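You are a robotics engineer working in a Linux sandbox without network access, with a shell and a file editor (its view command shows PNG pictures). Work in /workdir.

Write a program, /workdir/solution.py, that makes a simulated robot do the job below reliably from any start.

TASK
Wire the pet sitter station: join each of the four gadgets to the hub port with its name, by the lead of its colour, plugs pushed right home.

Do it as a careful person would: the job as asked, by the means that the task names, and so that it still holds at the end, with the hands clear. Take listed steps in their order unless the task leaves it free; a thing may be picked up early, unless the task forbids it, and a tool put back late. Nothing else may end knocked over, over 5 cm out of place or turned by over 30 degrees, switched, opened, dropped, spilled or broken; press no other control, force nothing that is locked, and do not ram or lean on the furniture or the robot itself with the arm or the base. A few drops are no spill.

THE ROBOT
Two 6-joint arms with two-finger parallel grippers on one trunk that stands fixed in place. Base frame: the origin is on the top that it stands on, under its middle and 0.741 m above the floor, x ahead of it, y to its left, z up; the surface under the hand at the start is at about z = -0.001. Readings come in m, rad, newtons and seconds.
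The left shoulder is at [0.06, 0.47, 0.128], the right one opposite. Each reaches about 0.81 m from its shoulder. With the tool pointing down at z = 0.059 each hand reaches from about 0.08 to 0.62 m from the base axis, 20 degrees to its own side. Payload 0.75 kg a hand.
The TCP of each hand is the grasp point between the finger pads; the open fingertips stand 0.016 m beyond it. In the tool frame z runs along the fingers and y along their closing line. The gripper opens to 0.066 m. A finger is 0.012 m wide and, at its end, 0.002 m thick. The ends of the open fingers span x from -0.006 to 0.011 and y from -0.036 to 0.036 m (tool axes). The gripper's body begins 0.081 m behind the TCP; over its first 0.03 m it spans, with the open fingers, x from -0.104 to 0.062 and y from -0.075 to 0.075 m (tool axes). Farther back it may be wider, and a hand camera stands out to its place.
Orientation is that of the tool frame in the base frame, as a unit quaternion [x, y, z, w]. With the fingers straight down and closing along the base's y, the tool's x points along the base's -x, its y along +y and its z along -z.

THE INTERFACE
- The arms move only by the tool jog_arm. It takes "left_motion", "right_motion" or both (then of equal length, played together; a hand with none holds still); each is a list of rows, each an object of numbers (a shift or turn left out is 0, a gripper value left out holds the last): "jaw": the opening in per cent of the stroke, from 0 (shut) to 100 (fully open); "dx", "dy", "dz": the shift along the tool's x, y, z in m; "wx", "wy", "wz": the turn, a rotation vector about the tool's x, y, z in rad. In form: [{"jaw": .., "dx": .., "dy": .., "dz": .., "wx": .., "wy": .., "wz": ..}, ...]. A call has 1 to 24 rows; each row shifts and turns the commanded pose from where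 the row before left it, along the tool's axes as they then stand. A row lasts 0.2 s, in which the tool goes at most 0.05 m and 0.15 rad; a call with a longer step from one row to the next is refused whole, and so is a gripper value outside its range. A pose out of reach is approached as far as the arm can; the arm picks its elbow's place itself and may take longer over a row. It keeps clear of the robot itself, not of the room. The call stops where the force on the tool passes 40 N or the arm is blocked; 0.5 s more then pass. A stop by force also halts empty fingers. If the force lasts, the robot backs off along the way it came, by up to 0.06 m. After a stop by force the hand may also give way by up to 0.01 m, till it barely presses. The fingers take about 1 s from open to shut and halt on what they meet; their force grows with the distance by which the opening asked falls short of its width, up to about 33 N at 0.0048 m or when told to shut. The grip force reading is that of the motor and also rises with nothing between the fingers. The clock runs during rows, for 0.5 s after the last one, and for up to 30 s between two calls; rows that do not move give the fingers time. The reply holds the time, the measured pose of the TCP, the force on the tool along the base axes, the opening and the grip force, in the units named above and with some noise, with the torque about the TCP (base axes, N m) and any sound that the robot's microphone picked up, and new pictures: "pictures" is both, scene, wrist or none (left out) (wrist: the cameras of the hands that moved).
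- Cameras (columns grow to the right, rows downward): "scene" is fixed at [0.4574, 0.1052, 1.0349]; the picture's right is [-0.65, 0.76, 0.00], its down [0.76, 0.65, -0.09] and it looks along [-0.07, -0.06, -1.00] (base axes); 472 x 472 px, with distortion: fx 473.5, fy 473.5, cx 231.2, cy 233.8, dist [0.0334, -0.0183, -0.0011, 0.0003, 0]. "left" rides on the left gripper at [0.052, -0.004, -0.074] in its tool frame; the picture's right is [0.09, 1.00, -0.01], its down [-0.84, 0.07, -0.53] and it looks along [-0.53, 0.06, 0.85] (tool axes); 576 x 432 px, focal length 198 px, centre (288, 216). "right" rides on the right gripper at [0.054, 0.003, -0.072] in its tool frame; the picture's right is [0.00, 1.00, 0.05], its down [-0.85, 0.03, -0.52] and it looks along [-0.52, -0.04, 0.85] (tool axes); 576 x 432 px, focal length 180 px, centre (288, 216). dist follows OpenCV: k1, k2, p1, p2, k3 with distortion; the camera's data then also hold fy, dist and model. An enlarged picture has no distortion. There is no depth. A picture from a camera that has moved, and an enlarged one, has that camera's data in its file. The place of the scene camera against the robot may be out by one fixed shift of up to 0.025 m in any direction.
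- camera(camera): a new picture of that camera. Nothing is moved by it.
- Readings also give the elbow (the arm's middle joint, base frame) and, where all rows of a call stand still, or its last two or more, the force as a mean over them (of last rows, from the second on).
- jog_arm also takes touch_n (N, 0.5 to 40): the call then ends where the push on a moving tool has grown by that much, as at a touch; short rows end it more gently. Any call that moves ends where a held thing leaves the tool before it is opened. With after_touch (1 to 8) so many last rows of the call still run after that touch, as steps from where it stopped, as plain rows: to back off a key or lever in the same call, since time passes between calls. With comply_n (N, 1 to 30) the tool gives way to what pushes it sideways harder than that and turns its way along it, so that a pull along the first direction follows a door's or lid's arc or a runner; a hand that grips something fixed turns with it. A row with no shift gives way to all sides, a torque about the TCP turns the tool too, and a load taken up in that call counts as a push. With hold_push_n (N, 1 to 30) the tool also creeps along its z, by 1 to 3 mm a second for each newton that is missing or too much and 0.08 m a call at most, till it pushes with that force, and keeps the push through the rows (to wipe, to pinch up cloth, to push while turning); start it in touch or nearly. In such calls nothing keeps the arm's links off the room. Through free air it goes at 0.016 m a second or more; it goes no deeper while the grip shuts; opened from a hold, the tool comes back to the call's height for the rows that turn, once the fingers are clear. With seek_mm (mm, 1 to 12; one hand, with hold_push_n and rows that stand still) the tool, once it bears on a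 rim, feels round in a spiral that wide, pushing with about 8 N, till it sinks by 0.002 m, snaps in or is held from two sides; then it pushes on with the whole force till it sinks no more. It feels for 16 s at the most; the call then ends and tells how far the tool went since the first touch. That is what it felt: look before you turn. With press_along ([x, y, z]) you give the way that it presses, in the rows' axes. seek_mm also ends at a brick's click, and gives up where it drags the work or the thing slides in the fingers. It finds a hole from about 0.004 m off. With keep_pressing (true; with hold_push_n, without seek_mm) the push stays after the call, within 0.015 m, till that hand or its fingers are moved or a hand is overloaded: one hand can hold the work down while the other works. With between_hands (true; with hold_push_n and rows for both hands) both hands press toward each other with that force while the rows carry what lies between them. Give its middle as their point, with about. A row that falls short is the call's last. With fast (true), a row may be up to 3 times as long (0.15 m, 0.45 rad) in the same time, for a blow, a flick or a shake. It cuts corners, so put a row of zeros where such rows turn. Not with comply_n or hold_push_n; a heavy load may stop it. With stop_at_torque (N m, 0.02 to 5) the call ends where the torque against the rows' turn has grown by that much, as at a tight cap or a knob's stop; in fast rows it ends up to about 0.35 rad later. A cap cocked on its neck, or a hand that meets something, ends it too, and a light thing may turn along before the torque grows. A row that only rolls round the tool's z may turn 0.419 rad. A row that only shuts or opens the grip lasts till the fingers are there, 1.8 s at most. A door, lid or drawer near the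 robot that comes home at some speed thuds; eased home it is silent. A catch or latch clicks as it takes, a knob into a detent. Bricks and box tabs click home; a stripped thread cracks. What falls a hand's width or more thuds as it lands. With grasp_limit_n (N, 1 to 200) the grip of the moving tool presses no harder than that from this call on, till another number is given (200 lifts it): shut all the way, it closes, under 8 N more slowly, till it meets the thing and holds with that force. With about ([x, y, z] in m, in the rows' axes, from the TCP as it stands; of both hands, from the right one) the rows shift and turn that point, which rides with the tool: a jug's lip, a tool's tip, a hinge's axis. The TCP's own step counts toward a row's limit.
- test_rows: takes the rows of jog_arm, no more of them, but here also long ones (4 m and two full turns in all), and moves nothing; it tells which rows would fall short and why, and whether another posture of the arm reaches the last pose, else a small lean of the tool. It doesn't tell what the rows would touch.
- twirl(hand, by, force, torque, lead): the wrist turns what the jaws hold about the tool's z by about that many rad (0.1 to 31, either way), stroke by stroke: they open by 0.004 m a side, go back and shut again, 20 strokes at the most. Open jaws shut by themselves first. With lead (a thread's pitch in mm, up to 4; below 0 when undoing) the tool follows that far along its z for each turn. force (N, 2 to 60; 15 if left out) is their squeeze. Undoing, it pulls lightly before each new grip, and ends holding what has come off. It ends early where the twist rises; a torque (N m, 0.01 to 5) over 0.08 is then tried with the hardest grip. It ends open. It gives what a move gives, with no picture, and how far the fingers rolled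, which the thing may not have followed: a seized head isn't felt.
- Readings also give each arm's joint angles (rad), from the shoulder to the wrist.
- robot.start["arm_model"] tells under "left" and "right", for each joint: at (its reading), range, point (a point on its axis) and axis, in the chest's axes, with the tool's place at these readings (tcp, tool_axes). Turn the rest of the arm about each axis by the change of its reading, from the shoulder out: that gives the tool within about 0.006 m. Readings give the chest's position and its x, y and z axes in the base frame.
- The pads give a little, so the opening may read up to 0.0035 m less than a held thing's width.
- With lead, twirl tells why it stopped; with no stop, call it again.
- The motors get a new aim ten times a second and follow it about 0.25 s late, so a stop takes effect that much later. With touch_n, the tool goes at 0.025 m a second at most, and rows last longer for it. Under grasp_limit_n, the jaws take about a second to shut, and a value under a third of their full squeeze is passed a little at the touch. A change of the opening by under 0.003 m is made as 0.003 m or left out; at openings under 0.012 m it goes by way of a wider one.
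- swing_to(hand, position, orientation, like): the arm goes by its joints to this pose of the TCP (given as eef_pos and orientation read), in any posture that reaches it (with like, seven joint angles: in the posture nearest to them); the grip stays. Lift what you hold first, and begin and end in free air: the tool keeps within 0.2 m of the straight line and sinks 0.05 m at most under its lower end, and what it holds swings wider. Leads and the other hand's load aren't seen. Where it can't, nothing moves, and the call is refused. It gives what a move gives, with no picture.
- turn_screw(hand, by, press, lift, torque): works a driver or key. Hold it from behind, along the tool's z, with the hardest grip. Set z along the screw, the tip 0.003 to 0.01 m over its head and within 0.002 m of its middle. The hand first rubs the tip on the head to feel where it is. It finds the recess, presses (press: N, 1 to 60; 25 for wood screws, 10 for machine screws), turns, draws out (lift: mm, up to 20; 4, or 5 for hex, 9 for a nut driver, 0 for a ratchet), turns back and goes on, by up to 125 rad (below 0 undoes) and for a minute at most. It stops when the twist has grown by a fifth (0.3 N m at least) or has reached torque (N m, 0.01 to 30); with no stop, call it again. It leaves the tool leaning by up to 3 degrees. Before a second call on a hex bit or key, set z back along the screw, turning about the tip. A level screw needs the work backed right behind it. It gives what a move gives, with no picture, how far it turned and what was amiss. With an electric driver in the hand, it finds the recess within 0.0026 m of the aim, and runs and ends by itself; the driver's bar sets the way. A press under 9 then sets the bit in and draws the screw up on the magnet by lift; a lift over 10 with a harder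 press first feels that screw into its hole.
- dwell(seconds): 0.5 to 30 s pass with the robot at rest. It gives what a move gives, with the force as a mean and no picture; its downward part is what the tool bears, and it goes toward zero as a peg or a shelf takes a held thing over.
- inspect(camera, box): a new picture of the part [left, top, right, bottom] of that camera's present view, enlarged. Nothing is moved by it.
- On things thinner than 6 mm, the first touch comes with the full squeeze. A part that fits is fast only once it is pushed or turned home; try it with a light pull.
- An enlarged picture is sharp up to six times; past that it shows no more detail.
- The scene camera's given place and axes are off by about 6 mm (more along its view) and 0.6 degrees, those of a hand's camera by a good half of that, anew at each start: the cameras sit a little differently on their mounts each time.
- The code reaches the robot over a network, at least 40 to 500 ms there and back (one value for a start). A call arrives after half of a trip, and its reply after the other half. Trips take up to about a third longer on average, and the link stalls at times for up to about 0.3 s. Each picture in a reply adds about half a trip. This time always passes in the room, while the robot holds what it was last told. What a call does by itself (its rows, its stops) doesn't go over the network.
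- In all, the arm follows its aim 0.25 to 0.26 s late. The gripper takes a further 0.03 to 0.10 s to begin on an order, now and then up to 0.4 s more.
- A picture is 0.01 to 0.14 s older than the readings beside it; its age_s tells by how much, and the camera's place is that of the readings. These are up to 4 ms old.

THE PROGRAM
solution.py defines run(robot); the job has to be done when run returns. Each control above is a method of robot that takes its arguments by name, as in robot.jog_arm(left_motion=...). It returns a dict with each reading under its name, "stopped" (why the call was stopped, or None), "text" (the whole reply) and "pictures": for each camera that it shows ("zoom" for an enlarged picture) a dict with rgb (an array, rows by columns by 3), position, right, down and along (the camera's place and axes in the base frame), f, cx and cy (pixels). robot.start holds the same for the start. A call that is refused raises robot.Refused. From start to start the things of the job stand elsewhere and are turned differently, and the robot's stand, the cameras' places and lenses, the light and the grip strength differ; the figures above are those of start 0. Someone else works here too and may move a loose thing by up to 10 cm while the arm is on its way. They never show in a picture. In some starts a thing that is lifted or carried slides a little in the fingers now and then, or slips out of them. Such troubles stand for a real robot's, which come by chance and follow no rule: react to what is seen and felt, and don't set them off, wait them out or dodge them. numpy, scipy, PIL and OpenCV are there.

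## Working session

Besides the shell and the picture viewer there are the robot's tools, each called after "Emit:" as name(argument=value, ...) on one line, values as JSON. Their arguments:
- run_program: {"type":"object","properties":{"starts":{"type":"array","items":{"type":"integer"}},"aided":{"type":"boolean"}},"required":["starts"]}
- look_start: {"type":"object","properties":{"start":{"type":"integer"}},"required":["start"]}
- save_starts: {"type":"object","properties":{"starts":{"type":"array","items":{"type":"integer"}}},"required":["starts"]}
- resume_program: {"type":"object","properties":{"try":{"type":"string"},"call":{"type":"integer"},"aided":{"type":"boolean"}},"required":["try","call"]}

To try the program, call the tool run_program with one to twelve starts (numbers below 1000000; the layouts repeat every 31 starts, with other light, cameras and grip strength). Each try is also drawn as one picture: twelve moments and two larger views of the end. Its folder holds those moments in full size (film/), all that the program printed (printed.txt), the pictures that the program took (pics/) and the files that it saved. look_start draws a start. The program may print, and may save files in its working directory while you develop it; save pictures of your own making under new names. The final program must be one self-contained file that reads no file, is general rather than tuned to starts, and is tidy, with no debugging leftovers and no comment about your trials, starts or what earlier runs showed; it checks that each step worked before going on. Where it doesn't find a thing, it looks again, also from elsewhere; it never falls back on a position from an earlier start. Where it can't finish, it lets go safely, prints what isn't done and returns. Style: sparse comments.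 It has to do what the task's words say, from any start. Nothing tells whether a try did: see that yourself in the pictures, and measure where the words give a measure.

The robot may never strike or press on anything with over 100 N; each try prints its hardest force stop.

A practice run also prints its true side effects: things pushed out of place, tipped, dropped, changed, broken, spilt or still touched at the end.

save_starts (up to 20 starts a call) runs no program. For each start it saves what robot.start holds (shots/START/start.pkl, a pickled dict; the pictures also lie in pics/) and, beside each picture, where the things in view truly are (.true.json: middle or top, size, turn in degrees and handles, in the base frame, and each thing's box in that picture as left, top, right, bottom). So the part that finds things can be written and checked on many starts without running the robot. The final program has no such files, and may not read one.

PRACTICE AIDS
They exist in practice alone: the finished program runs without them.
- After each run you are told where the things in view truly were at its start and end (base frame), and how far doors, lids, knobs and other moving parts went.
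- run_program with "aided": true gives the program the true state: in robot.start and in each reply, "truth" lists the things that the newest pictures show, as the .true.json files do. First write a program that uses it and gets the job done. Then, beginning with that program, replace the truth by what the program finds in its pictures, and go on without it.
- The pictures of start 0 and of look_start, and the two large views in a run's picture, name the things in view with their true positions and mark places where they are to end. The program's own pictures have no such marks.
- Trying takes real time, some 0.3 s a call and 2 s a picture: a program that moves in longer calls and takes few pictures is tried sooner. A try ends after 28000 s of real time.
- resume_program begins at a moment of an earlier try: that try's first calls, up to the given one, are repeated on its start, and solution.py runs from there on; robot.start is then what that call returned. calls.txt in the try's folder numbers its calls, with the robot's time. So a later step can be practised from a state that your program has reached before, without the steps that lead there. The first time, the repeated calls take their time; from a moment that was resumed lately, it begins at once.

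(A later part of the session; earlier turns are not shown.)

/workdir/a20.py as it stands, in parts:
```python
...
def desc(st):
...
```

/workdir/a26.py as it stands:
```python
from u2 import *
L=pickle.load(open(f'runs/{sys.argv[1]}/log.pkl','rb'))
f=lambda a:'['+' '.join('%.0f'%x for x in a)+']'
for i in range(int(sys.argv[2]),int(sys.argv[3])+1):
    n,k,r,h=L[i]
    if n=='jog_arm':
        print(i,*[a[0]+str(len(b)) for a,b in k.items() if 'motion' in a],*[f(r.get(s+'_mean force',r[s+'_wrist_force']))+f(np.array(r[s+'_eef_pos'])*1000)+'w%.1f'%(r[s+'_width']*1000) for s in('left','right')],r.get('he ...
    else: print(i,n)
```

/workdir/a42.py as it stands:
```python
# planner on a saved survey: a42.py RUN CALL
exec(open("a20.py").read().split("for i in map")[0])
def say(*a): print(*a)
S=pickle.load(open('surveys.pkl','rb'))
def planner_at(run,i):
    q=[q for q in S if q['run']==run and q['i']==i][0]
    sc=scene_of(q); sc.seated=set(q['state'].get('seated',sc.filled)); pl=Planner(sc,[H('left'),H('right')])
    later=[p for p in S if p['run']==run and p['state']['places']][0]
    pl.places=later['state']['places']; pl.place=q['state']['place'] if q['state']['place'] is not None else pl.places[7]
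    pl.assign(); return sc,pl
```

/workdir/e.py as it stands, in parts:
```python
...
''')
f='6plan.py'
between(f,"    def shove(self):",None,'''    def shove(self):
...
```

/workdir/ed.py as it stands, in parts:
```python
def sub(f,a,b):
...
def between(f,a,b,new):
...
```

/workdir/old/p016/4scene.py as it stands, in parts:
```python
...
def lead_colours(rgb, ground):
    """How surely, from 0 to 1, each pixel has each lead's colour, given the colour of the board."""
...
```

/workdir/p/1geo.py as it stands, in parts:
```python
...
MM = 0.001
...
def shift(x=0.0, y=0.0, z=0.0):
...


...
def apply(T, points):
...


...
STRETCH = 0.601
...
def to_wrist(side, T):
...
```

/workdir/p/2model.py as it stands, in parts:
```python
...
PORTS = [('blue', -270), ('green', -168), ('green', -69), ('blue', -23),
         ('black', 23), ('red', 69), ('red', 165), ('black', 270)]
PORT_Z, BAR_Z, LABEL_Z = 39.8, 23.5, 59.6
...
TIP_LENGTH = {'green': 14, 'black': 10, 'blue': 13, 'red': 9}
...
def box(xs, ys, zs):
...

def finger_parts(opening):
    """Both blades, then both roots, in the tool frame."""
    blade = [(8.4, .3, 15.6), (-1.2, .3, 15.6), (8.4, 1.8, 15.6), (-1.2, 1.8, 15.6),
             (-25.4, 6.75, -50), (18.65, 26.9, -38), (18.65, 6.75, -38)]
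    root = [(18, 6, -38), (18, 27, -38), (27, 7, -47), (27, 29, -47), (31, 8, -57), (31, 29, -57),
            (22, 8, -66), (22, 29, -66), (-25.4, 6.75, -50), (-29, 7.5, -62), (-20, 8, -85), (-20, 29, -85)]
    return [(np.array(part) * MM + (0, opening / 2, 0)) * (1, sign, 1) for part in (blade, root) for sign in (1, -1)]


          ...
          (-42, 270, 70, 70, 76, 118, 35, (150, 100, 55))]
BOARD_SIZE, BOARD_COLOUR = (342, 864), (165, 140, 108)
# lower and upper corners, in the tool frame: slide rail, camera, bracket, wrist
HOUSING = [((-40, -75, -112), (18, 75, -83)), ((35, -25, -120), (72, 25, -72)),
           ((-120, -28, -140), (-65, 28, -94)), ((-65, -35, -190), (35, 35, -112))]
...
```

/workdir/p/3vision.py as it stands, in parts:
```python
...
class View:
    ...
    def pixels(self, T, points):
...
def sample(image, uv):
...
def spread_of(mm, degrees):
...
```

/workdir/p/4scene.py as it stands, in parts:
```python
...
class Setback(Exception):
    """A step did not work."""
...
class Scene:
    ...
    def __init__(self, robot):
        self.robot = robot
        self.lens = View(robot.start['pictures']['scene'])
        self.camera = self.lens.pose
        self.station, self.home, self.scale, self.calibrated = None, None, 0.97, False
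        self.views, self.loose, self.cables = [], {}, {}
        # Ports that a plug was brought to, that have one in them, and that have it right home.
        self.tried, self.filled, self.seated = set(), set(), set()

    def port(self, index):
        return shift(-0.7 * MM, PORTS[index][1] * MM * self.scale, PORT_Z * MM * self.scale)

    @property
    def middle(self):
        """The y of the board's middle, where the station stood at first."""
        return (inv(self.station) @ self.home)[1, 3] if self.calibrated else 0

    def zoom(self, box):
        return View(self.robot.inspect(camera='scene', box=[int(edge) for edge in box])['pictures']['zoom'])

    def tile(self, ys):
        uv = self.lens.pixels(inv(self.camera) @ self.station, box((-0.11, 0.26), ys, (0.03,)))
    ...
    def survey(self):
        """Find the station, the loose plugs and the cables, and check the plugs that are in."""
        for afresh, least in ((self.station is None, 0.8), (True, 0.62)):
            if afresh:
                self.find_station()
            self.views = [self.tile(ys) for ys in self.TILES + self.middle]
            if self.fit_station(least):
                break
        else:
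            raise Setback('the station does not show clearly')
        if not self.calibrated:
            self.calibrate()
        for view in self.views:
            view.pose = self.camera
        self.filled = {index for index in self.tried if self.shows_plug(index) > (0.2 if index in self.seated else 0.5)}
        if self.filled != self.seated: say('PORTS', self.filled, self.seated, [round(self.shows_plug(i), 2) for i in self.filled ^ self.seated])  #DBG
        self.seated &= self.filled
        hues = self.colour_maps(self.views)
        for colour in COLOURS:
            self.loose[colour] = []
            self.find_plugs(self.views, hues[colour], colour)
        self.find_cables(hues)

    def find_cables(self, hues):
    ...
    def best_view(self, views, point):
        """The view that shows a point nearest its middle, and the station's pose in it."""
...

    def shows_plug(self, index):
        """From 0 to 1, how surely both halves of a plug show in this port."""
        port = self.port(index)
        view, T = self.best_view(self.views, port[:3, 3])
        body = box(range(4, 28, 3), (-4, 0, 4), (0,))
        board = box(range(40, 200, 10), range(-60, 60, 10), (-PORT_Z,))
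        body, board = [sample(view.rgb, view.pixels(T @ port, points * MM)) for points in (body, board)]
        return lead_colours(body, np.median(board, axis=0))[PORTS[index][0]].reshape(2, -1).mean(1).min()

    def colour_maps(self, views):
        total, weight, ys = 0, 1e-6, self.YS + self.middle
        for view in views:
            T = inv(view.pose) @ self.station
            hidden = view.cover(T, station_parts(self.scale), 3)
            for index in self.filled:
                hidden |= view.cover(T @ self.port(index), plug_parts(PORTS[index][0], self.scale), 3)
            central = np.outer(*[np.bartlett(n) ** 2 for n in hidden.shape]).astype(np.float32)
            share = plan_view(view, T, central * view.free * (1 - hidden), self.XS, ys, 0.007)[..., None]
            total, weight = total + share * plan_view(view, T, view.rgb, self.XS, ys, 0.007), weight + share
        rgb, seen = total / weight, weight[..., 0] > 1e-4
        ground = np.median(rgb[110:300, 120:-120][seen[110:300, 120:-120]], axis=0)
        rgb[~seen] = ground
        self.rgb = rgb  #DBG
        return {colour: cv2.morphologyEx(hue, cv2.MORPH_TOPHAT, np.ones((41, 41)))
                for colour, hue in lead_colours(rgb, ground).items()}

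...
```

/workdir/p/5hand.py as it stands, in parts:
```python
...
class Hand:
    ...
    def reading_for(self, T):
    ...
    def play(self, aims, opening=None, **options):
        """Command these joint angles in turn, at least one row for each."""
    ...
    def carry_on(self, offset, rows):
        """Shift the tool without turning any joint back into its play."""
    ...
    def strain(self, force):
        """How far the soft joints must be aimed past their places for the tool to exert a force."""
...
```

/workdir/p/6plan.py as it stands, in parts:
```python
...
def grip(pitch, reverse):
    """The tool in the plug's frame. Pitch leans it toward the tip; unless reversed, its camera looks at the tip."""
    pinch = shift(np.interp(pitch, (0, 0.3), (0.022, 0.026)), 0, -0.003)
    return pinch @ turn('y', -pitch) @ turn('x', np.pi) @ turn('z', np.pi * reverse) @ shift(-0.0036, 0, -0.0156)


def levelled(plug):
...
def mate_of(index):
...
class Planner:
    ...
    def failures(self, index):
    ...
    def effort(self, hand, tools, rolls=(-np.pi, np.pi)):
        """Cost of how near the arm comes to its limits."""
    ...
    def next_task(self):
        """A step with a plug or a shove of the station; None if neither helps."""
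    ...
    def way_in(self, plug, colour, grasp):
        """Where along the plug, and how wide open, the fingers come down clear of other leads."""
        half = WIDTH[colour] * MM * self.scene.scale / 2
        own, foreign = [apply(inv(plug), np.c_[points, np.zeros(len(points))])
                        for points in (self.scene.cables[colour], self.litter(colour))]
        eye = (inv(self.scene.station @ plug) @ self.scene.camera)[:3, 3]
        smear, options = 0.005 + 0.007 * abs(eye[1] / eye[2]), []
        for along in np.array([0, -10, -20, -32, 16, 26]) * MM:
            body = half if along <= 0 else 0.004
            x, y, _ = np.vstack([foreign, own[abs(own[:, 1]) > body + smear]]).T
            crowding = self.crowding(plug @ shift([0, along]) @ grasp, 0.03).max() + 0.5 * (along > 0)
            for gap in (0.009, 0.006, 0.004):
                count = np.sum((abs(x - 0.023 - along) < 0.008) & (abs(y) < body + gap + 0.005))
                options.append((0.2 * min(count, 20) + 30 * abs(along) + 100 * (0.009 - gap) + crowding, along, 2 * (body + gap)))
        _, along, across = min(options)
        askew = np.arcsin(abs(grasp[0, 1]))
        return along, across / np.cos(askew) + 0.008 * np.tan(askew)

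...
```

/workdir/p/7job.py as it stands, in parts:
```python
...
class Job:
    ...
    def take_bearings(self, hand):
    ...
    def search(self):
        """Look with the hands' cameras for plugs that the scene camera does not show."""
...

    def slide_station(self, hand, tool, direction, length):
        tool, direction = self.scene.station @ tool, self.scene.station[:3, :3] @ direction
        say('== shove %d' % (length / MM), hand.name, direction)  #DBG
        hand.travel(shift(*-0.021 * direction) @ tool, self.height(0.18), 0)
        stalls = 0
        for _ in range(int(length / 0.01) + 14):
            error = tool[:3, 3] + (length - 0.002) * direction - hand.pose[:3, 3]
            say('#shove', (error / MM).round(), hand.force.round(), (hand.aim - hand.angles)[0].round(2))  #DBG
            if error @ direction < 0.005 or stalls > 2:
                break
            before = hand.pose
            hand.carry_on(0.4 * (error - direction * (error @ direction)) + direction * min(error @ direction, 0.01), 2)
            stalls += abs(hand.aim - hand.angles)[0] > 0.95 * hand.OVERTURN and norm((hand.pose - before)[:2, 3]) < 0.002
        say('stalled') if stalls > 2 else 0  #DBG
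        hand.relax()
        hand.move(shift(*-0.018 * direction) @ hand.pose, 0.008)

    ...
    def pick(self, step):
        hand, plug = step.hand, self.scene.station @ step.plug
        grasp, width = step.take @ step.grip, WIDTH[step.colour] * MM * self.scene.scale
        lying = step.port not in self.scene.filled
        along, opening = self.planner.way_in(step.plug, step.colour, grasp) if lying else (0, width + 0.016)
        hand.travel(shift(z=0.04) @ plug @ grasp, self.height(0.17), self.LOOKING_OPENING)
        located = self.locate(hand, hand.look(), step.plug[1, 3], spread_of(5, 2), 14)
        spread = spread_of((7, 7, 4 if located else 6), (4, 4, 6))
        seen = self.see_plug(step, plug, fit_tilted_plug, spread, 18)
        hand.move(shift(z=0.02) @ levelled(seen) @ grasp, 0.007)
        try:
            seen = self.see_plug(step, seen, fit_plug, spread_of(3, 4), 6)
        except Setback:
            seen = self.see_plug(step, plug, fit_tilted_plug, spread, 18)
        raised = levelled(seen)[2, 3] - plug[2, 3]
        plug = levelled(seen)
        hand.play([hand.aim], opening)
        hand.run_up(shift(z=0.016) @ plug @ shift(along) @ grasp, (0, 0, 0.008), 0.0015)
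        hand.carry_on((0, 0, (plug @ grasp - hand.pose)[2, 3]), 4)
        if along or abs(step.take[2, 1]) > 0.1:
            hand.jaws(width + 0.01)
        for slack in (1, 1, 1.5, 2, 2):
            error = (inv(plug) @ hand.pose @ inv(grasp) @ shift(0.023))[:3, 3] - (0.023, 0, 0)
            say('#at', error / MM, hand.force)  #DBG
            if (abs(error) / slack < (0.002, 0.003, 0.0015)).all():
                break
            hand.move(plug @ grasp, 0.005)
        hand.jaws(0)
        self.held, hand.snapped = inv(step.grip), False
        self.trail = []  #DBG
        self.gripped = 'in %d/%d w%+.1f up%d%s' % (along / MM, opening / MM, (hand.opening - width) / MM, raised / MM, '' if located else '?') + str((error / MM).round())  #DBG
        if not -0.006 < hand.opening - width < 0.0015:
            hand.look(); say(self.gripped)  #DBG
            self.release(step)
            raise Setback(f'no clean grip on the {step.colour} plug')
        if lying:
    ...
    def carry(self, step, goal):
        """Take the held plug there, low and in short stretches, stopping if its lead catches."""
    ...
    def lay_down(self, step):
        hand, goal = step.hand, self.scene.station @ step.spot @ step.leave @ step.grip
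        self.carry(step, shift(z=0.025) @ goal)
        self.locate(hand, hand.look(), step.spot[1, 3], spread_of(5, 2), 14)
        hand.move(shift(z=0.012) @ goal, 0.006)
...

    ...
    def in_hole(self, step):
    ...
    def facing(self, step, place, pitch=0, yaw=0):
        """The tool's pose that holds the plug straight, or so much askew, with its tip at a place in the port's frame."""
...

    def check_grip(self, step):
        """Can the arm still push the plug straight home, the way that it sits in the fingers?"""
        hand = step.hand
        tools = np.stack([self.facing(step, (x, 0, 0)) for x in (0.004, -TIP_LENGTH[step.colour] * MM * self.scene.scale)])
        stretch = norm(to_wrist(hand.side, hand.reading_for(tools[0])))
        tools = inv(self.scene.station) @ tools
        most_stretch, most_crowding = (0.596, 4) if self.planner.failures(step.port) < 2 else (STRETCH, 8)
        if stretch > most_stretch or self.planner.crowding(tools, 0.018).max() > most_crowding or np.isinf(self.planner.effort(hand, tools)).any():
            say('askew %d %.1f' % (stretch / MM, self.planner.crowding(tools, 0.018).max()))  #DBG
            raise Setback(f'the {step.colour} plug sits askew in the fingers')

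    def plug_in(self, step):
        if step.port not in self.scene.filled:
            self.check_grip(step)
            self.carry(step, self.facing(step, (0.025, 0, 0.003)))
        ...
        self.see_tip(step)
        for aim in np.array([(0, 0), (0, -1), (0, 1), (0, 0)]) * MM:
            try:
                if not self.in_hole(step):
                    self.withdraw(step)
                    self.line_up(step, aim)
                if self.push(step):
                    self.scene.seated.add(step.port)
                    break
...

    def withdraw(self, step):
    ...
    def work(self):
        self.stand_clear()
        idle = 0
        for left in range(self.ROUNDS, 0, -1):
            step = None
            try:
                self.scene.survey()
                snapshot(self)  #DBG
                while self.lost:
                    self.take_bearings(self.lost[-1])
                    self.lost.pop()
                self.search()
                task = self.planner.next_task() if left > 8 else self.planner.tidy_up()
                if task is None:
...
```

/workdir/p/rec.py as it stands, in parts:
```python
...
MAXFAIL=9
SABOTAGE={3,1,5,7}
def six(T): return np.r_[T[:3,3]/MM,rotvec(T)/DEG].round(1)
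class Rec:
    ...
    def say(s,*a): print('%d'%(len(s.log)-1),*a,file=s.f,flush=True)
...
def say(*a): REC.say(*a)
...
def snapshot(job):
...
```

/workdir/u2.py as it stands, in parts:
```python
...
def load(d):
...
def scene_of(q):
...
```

View /workdir/v/m.png

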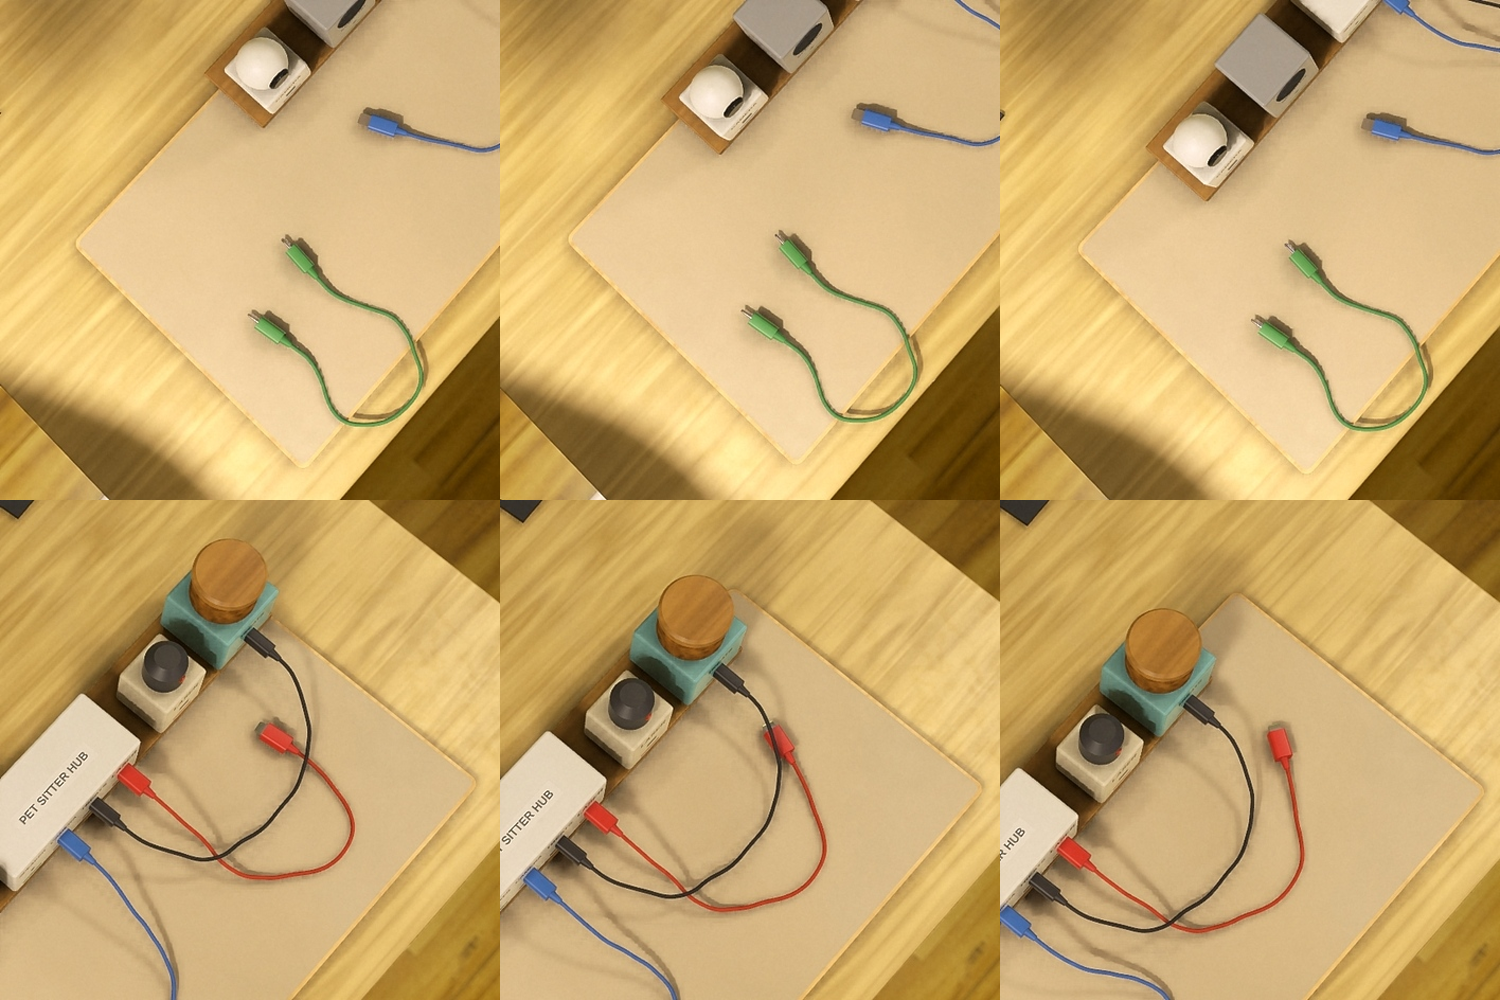

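```bash
cd /workdir && ./lg 026_start48 | awk '$1>=270 && $1<=625' | cut -c1-170; ./lg 026_start48 | grep places;  ./lg 026_start54 | awk '$1>=130 && $1<=250' | cut -c1-250
```

```text
270 held 0.81 [-4 0 -3 -1 5 0] in 0/35 w+0.2 up-6?[2 0 7]
276 face 0.00 [0 0 0 0 0 0]
278 laid [0 0 -7 0 0 -0] [0 0 13]
285 == blue3 (62,68,-31) L0z10/x-2
297 held 0.85 [0 0 0 1 -1 0] in 0/37 w-1.3 up3[0 -1 1]
320 line1 0.85 [3 0.1 0.5 -1.8 0.1 -0] 587
346 push -2.0,0.4,-0.2 4:-2.5 7:-2.5 10:-2.5 13:-2.9 16:-2.8 19:-2.5 22p:-2.4 25p:-2.4 28p:-2.3 31p:-3.5 False
366 line3 0.78 [5.8 -2.6 -4.3 -6.3 -4.2 2.7] 600
374 push 1.0,-1.6,-3.4 4:0.9 7:1.0 10:0.6 False
394 line3 0.91 [5.7 -2.9 -1.6 -8 -5.7 3.3] 601
404 push -0.8,-0.1,0.1 4:-0.8 7:-0.7 10:-0.3 13:-0.7 False
423 line3 0.89 [5 -3.2 -2.6 -9.2 -6 3.7] 599
433 push -0.1,-0.7,-0.6 4:-0.1 7:-0.7 10:-0.8 13:-0.7 False
436 !! the blue plug does not go in
446 laid [0 0 -5 0 0 -0] [0 0 10]
454 == blue3 (48,19,-12) L8/
466 held 0.85 [-2 0 0 1 0 0] in 0/35 w-1.3 up2[0 1 1]
486 line1 0.91 [2.8 0.1 -0.3 0.2 -0.7 -0.1] 560
496 push -1.5,0.5,-0.4 4:-2.9 7:-4.1 10:-8.9 13:-12.9* True
508 == black4 (54,164,12) L-8/x-5
520 held 0.73 [0 0 1 1 -2 0] in 0/32 w-1.3 up2[-1 -1 -1]
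540 line0 0.67 [3.2 0 0 -5.7 1.6 -0.1] 563
548 push -1.4,1.2,0.3 4:-1.8 7:-3.3 10:-9.6* True
560 == red5 (69,118,39) L-8/
573 held 0.89 [-1 0 0 -1 0 -0] in 0/36 w-1.2 up2[0 -1 0]
600 line2 0.83 [3.8 -0.3 -0.1 0.1 0.6 0] 553
610 push -0.7,0.8,0.2 4:-1.6 7:-2.6 10:-4.9 13:-9.0* True
622 == shove 91 left [0 -1 0]
18 places p0 p0 p0 p0 p-90 p-90 p-90 0 19
131 laid [2 -2 -3 0 0 0] [-3 -4 5]
139 == black7 (48,-50,53) L-16x-18/x5
143 plug 0.67 [-2 -1 0 -10 0 -0]
157 held 0.58 [2 1 -3 8 -8 -2] in 0/31 w-1.5 up0[-2 -1 4]
177 line0 0.74 [4.2 0.1 -0.2 5.1 0.1 -0] 539
188 STOP left arm stopped: stopped in row 8 (left hand): the held thing left the tool; the commanded pose is now the measured one -0.6,1.0,0.5 4:-0.8 7:-1.9 10:-4.2 13:-6.6 [-4 1 0] [-1 -1 4]
190 !! the black plug does not show in the fingers
200 PORTS {7} set() [np.float32(0.8)]
200 == black7 (2,259,0) L-8x5/x5
212 held 0.83 [-1 0 0 1 2 1] in 0/29 w-1.3 up-1[0 0 1]
235 push -8.8,0.5,0.1 4:-8.9 7:-8.9 10:-8.9 13:-8.9 16:-8.9 19:-9.1 22:-9.1 True
247 == black4 (74,-78,71) Rr12/>(55,-38,80)
```

```bash
cd /workdir && python3 a26.py 026_start54 184 190;  python3 a26.py 026_start44 84 91; python3 a26.py 026_start44 122 138; ./lg 026_start44 | awk '$1>=60 && $1<=147' | cut -c1-250; ls runs/026_start54 | head -20; ./lg '026_start*' | grep -E "^[0-9]+ held" | awk '{print $NF, $0}' | grep -E "^-?[3-9]\]" | cut -d' ' -f2-
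```

```text
184 l12 [10 0 1][480 251 58]w11.4 [0 1 30][394 59 85]w0.0  
185 inspect
186 l12 [13 -3 1][478 252 58]w11.2 [0 1 31][394 59 85]w0.0  
187 inspect
188 l12 [-4 1 0][462 248 60]w0.0 [-1 -1 4][394 59 86]w0.0 snap stopped in row 8 (left hand): the held thing left the tool; 
189 l5 [-2 0 -2][464 247 62]w0.0 [-2 -0 4][394 59 86]w0.0  
190 inspect
84 inspect
85 l6 [6 -0 -1][319 279 51]w11.8 [0 1 28][246 89 89]w0.0  
86 inspect
87 l6 [9 -2 -2][318 279 52]w11.8 [-0 1 29][246 89 89]w0.0  
88 inspect
89 l12 [7 -0 0][313 280 53]w11.7 [-0 1 28][246 89 89]w0.0 snap 
90 inspect
91 l5 [-2 1 2][313 280 53]w11.7 [-1 -0 28][246 89 89]w0.0  
122 l6 [4 -1 3][322 274 47]w11.8 [0 1 28][246 90 89]w0.0  
123 inspect
124 l6 [7 -1 1][322 274 47]w11.8 [-0 -0 29][246 90 89]w0.0  
125 inspect
126 l6 [10 -1 2][322 274 47]w11.8 [0 0 29][246 90 89]w0.0  
127 inspect
128 l6 [13 -1 2][322 274 47]w11.8 [0 -0 29][246 90 89]w0.0  
129 inspect
130 l6 [15 -2 1][321 274 47]w11.8 [-0 -0 29][246 90 89]w0.0  
131 inspect
132 l6 [20 -2 2][321 274 47]w11.8 [-0 -0 29][245 90 89]w0.0  
133 inspect
134 l6 [23 -1 5][321 274 47]w11.8 [-1 -0 28][245 90 89]w0.0  
135 inspect
136 l5 [-1 1 -0][321 275 47]w11.8 [-0 -1 30][245 90 89]w0.0  
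137 l2 [-1 1 -0][321 274 47]w26.0 [-0 1 32][245 90 89]w0.0  
138 l8 [-0 -0 -2][321 275 88]w26.0 [0 1 31][245 90 89]w0.0  
61 held 0.63 [10 0 -3 2 -8 0] in -10/31 w-1.3 up1[-10 -4 7]
82 line1 0.66 [3 -0.2 0.1 0.6 0.6 -0.1] 382
90 !! sabotage
102 PORTS {7} set() [np.float32(1.0)]
102 == black7 (2,252,0) L-16x5/x5
113 held 0.88 [-1 0 0 0 1 -0] in 0/29 w-1.3 up0[0 0 1]
135 push -9.6,0.2,-0.2 4:-9.3 7:-9.5 10:-9.4 13:-9.5 16:-9.4 19:-9.4 22:-9.6 True
147 == black4 (88,-88,73) L-12/>(90,216,0)
calls.txt
film
film.png
log.pkl
log.txt
pics
printed.txt
solution.py
survey00.jpg
survey01.jpg
survey02.jpg
survey03.jpg
survey04.jpg
survey05.jpg
survey06.jpg
survey07.jpg
survey08.jpg
survey09.jpg
survey10.jpg
survey11.jpg
61 held 0.63 [10 0 -3 2 -8 0] in -10/31 w-1.3 up1[-10 -4 7]
564 held 0.75 [0 0 0 -2 -4 -0] in 0/24 w-0.7 up10?[-1 -1 3]
270 held 0.81 [-4 0 -3 -1 5 0] in 0/35 w+0.2 up-6?[2 0 7]
957 held 0.64 [1 0 0 1 6 -0] in 0/36 w-0.3 up-1?[-1 2 4]
124 held 0.75 [0 0 -1 -8 8 1] in 0/31 w+0.2 up0?[-1 1 3]
157 held 0.58 [2 1 -3 8 -8 -2] in 0/31 w-1.5 up0[-2 -1 4]
322 held 0.92 [-2 0 -1 -12 -5 -0] in 0/34 w+0.2 up2[3 0 3]
889 held 0.80 [1 0 -1 1 -1 0] in 0/35 w-0.8 up-2[1 2 3]
214 held 0.91 [0 0 -3 -1 -2 -0] in 0/31 w-1.3 up2[1 -1 3]
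```

```bash
cd /workdir && python3 - <<'E'
from ed import *
sub('4scene.py','''        # Ports that a plug was brought to, that have one in them, and that have it right home.
        self.tried, self.filled, self.seated = set(), set(), set()
''','''        # Ports that a plug was brought to, that a hand found one in, that have one in them, and that have it right home.
        self.tried, self.proven, self.filled, self.seated = set(), set(), set(), set()
''')
sub('4scene.py','''    @property
    def middle(self):''','''    def ports_with(self, plug):
        """The port, if any, that a plug at this pose in the base frame sticks in."""
        return {index for index in range(len(PORTS))
                if norm((inv(self.station @ self.port(index)) @ plug)[:3, 3] - (0.006, 0, 0)) < 0.014}

    def forget(self, index):
        for ports in (self.tried, self.proven, self.filled):
            ports.discard(index)

    @property
    def middle(self):''')
sub('4scene.py','''        if self.filled != self.seated: say''','''        self.filled |= self.proven
        if self.filled != self.seated: say''')
between('4scene.py','    def shows_plug','    def colour_maps','''    def shows_plug(self, index):
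        """From 0 to 1, how surely both halves of a plug show in this port, right home or part way in."""
        port, colour = self.port(index), PORTS[index][0]
        view, T = self.best_view(self.views, port[:3, 3])
        body = box(range(4, 37, 3), (-4, 0, 4), (0,))
        board = box(range(40, 200, 10), range(-60, 60, 10), (-PORT_Z,))
        body, board = [sample(view.rgb, view.pixels(T @ port, points * MM)) for points in (body, board)]
        hues = lead_colours(body, np.median(board, axis=0))
        # Where another lead covers the place, it is in doubt.
        sure = np.maximum(hues[colour], 0.4 * (hues['red'] + hues['green'] + hues['blue'])).reshape(-1, 3)
        return max(sure[out:out + 8].reshape(2, -1).mean(1).min() for out in range(4))

''')
sub('6plan.py','''        """Where along the plug, and how wide open, the fingers come down clear of other leads."""''',
'''        """Where along the plug, how wide open and how much less deep the fingers come down, to stay clear of other leads."""''')
sub('6plan.py','''        return along, across / np.cos(askew) + 0.008 * np.tan(askew)''',
'''        alongside = (abs(foreign[:, :2] - (0.023, 0)) < (0.011, half + 0.005)).all(1).sum() > 5
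        return along, across / np.cos(askew) + 0.008 * np.tan(askew), 0.003 * alongside''')
sub('7job.py','''        along, opening = self.planner.way_in(step.plug, step.colour, grasp) if lying else (0, width + 0.016)
''','''        along, opening, rise = self.planner.way_in(step.plug, step.colour, grasp) if lying else (0, width + 0.016, 0)
''')
sub('7job.py','''        spread = spread_of((7, 7, 4 if located else 6), (4, 4, 6))
''','''        self.scene.forget(step.port)
        spread = spread_of((7, 7, 4 if located else 6), (4, 4, 6))
''')
sub('7job.py','''        raised = levelled(seen)[2, 3] - plug[2, 3]
        plug = levelled(seen)
''','''        stuck = self.scene.ports_with(seen) & {step.port, mate_of(step.port)}
        self.scene.proven |= stuck
        if stuck != (set() if lying else {step.port}):
            raise Setback(f"the {step.colour} plug is {'in' if stuck else 'not in'} a port after all")
        raised = levelled(seen)[2, 3] - plug[2, 3]
        plug = shift(z=rise) @ levelled(seen)
''')
sub('7job.py',"""'' if located else '?') + str(""","""'' if located else '?') + ' RISE' * bool(rise) + str(""")
sub('7job.py','''        self.carry(step, shift(z=0.025) @ goal)
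''','''        self.scene.forget(step.port)
        self.carry(step, shift(z=0.025) @ goal)
''')
sub('7job.py','''        if step.port not in self.scene.filled:
            self.check_grip(step)''','''        if step.port not in self.scene.proven:
            self.check_grip(step)''')
sub('7job.py','''        for aim in np.array([(0, 0), (0, -1), (0, 1), (0, 0)]) * MM:
            try:
                if not self.in_hole(step):
                    self.withdraw(step)
''','''        for aim in np.array([(0, 0), (0, -1), (0, 1), (0, 0)]) * MM:
            try:
                if not self.in_hole(step):
                    self.withdraw(step)
                    if aim.any():
                        self.check_grip(step)
''')
between('7job.py','    def check_grip','    def plug_in','''    def check_grip(self, step):
        """Can the arm still push the plug straight home, the way that it sits in the fingers?"""
        hand = step.hand
        tools = np.stack([self.facing(step, (x, 0, 0)) for x in (0.004, -TIP_LENGTH[step.colour] * MM * self.scene.scale)])
        stretch = norm(to_wrist(hand.side, hand.reading_for(tools[0])))
        tools = inv(self.scene.station) @ tools
        crowding, shallowness = self.planner.crowding(tools, 0.018).max(), apply(inv(self.held), FINGERTIP)[2]
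        limits = (0.596, 4, -0.0005) if self.planner.failures(step.port) < 2 else (STRETCH, 8, 0.004)
        if np.greater((stretch, crowding, shallowness), limits).any() or np.isinf(self.planner.effort(hand, tools)).any():
            say('askew %d %.1f %.1f' % (stretch / MM, crowding, shallowness / MM))  #DBG
            raise Setback(f'the {step.colour} plug sits badly in the fingers')

''')
sub('7job.py','''            before = hand.pose
            hand.carry_on(0.4 * (error - direction * (error @ direction)) + direction * min(error @ direction, 0.01), 2)
''','''            before, aside = hand.pose, error - direction * (error @ direction)
            if hand.force @ direction < -10:
                # Bearing down on the station would only make it harder to slide.
                aside[2] = max(aside[2], 0)
                if hand.force[2] > 3:
                    hand.play([hand.aim + hand.strain(hand.force * (0, 0, 1))] * 3)
            hand.carry_on(0.4 * aside + direction * min(error @ direction, 0.01), 2)
''')
sub('7job.py','''        idle = 0
        for left in range(self.ROUNDS, 0, -1):
            step = None
            try:
                self.scene.survey()
                snapshot(self)  #DBG
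                while self.lost:
                    self.take_bearings(self.lost[-1])
                    self.lost.pop()
                self.search()
''','''        idle, step = 0, None
        for left in range(self.ROUNDS, 0, -1):
            last, step = step, None
            try:
                self.take_stock(last)
''')
sub('7job.py','''    def slide_station(''','''    def take_stock(self, last):
        """Look everything over. If the last step moved the station, that has misled the hand about its own place."""
        before = self.scene.station
        self.scene.survey()
        snapshot(self)  #DBG
        if last and norm(((self.scene.station - before) @ self.scene.port(last.port))[:3, 3]) > 0.005:
            self.lost.append(last.hand)
        while self.lost:
            self.take_bearings(self.lost[-1])
            self.lost.pop()
        self.search()

    def slide_station(''')
sub('2model.py','''def finger_parts(opening):''','''def finger_parts(opening):''')
sub('2model.py','''BOARD_SIZE, BOARD_COLOUR = (342, 864), (165, 140, 108)
''','''BOARD_SIZE, BOARD_COLOUR = (342, 864), (165, 140, 108)
FINGERTIP = np.array([3.6, 0, 15.6]) * MM
''')
sub('6plan.py','shift(-0.0036, 0, -0.0156)','shift(*-FINGERTIP)')
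sub('rec.py','SABOTAGE={3,1,5,7}','SABOTAGE={1,3}')
E
cat > x3.py <<'E'
from u2 import *
S=pickle.load(open('surveys.pkl','rb')); a=[];b=[]
for q in S:
    if q['run']<'022': continue
    sc=scene_of(q)
    for i in range(8): (a if i in sc.filled else b).append((round(float(sc.shows_plug(i)),2),q['run'][9:],q['i'],i))
print(len(a),sorted(a)[:14]); print(len(b),sorted(b)[::-1][:40])
E
python3 x3.py
```

```text
1188 [(0.67, '58', 426, 4), (0.67, '58', 504, 4), (0.67, '58', 517, 4), (0.67, '58', 544, 4), (0.67, '58', 597, 4), (0.67, '58', 625, 4), (0.67, '58', 690, 4), (0.67, '58', 749, 4), (0.67, '58', 769, 4), (0.67, '58', 790, 4), (0.67, '58', 820, 4), (0.67, '58', 878, 4), (0.68, '58', 481, 4), (0.7, '20', 300, 4)]
1588 [(1.0, '44', 787, 1), (0.99, '1', 514, 1), (0.6, '44', 362, 3), (0.49, '44', 413, 3), (0.48, '44', 449, 3), (0.41, '44', 490, 3), (0.16, '44', 512, 3), (0.05, '8', 370, 4), (0.05, '1', 190, 4), (0.03, '1', 160, 4), (0.02, '6', 258, 4), (0.02, '48', 508, 4), (0.01, '72', 215, 4), (0.01, '1', 122, 4), (0.01, '1', 70, 4), (0.0, '8', 917, 6), (0.0, '8', 891, 6), (0.0, '8', 876, 6), (0.0, '8', 854, 6), (0.0, '8', 824, 6), (0.0, '8', 799, 6), (0.0, '8', 767, 6), (0.0, '8', 703, 6), (0.0, '8', 703, 2), (0.0, '8', 640, 6), (0.0, '8', 640, 2), (0.0, '8', 640, 0), (0.0, '8', 591, 6), (0.0, '8', 591, 2), (0.0, '8', 591, 1), (0.0, '8', 591, 0), (0.0, '8', 563, 6), (0.0, '8', 563, 2), (0.0, '8', 563, 1), (0.0, '8', 563, 0), (0.0, '8', 547, 6), (0.0, '8', 547, 2), (0.0, '8', 547, 1), (0.0, '8', 547, 0), (0.0, '8', 533, 6)]
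```

```bash
cd /workdir && cat > x3.py <<'E'
exec(open('a42.py').read())
def say(*a): pass
for run in sorted({q['run'] for q in S if q['run']>'026'})[int(sys.argv[1])::2]:
    out=[]
    for q in [q for q in S if q['run']==run][:9]:
        r=[]
        for new in (0,1):
            sc,pl=planner_at(run,q['i']); sc.filled=set(sc.seated)|sc.filled; sc.seated=set(sc.filled)
            if new: sc.cables={}; sc.find_cables(sc.colour_maps(sc.views))
            st=pl.next_task()
            r.append(desc(st)+'w%d/%d/%d'%tuple(np.array(pl.way_in(st.plug,st.colour,st.take@st.grip))/MM) if isinstance(st,Step) else 'S')
            if r[0]=='S': break
        out.append('=' if r[0]==r[-1] else '%d: %s -> %s |'%(q['i'],*r))
    print(run[9:],*out,flush=True)
E
(python3 x3.py 0 > o1.txt &  python3 x3.py 1 > o2.txt; wait); cat o1.txt o2.txt
```

```text
1 8: 3L-4/>(70,60,40)w0/34/0 -> 3L-4/>(55,48,40)w0/34/0 | = = = = 190: 0R4/>(110,-203,20)w0/34/3 -> 0L0/>(42,-71,0)w0/34/0 | 218: 3L-4/w-32/34/3 -> 3L-4/w0/34/0 | = =
33 = = = = = 174: 0L12x-10/>(42,-1,-20)w0/33/3 -> 0L12x-10/>(30,-1,0)w0/33/0 | 204: 0R8/>(130,-121,0)w-10/33/3 -> 0R0x10/>(42,-73,0)w0/33/0 | = 261: 3L0/x0w-10/33/3 -> 3L0/x0w0/33/0 |
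48 = = = = 105: 7L0x-18/x10w-10/32/0 -> 7L0x-18/x10w0/32/0 | = = 223: 0L12/>(42,-49,-20)w0/35/3 -> 0L12/>(42,-49,-20)w0/35/0 | 251: 0Rr0x18/>(70,-217,0)w0/35/3 -> 0Rr0x18/>(70,-217,0)w0/35/0 |
58 = = 52: 3Lr8/>(110,95,20)w0/33/0 -> 3Lr-4/>(55,59,40)w0/33/0 | = = = 197: 4L-36x-10/>(42,191,20)w0/31/0 -> 4L-36x-10/>(55,191,20)w0/31/0 | 231: 0Lr36/x-18>(90,-84,-40)w0/33/0 -> 0L12z10/>(30,0,-20)w0/35/0 | =
60 = = = = = = = = 258: 0Rr32x10/>(110,-97,-20)w0/34/3 -> 0Rr32x10/>(110,-97,-20)w0/34/0 |
20 8: 3L-8/>(55,108,20)w0/34/0 -> 3L-8/>(55,72,40)w0/34/0 | = = = 164: 3L-8/x0w0/34/3 -> 3L-8/x0w0/34/0 | = = = =
44 8: 5L-16/>(42,204,0)w0/34/0 -> 3L-16/>(55,60,40)w0/33/0 | 43: 7L-8/w-10/31/0 -> 3L-16/>(55,60,40)w0/33/0 | = = 176: 0R0/>(42,-71,0)w-10/33/0 -> 0R4/>(55,-71,0)w0/33/0 | = = = 362: 3L-12z10/w-10/29/0 -> 3L-12z10/w0/35/0 |
54 = = = = = = = = =
6 8: 3Lr-4/>(90,84,40)w-10/34/0 -> 3Lr-4/>(70,72,40)w0/34/0 | = = = 161: 0L-12/x-10>(30,-120,20)w-10/34/3 -> 0L-12/x-10>(30,-120,20)w0/34/0 | 192: 3L-4/w-10/34/0 -> 3L-4/w0/34/0 | = = =
72 8: 3L-4/>(70,96,40)w-10/34/3 -> 3L-4/>(90,96,40)w0/34/0 | = = = = = = = 377: 0R-4z-10/w26/27/3 -> 0R-4z-10/w0/36/0 |
```

```bash
cd /workdir && ./mk && cp -r p old/p027 && python3 -c "import ast;ast.parse(open('solution.py').read())" && du -sh runs && df -h . | tail -1
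```

```text
built
4.7G	runs
/dev/vda        252G  6.9G   75G   9% /
```

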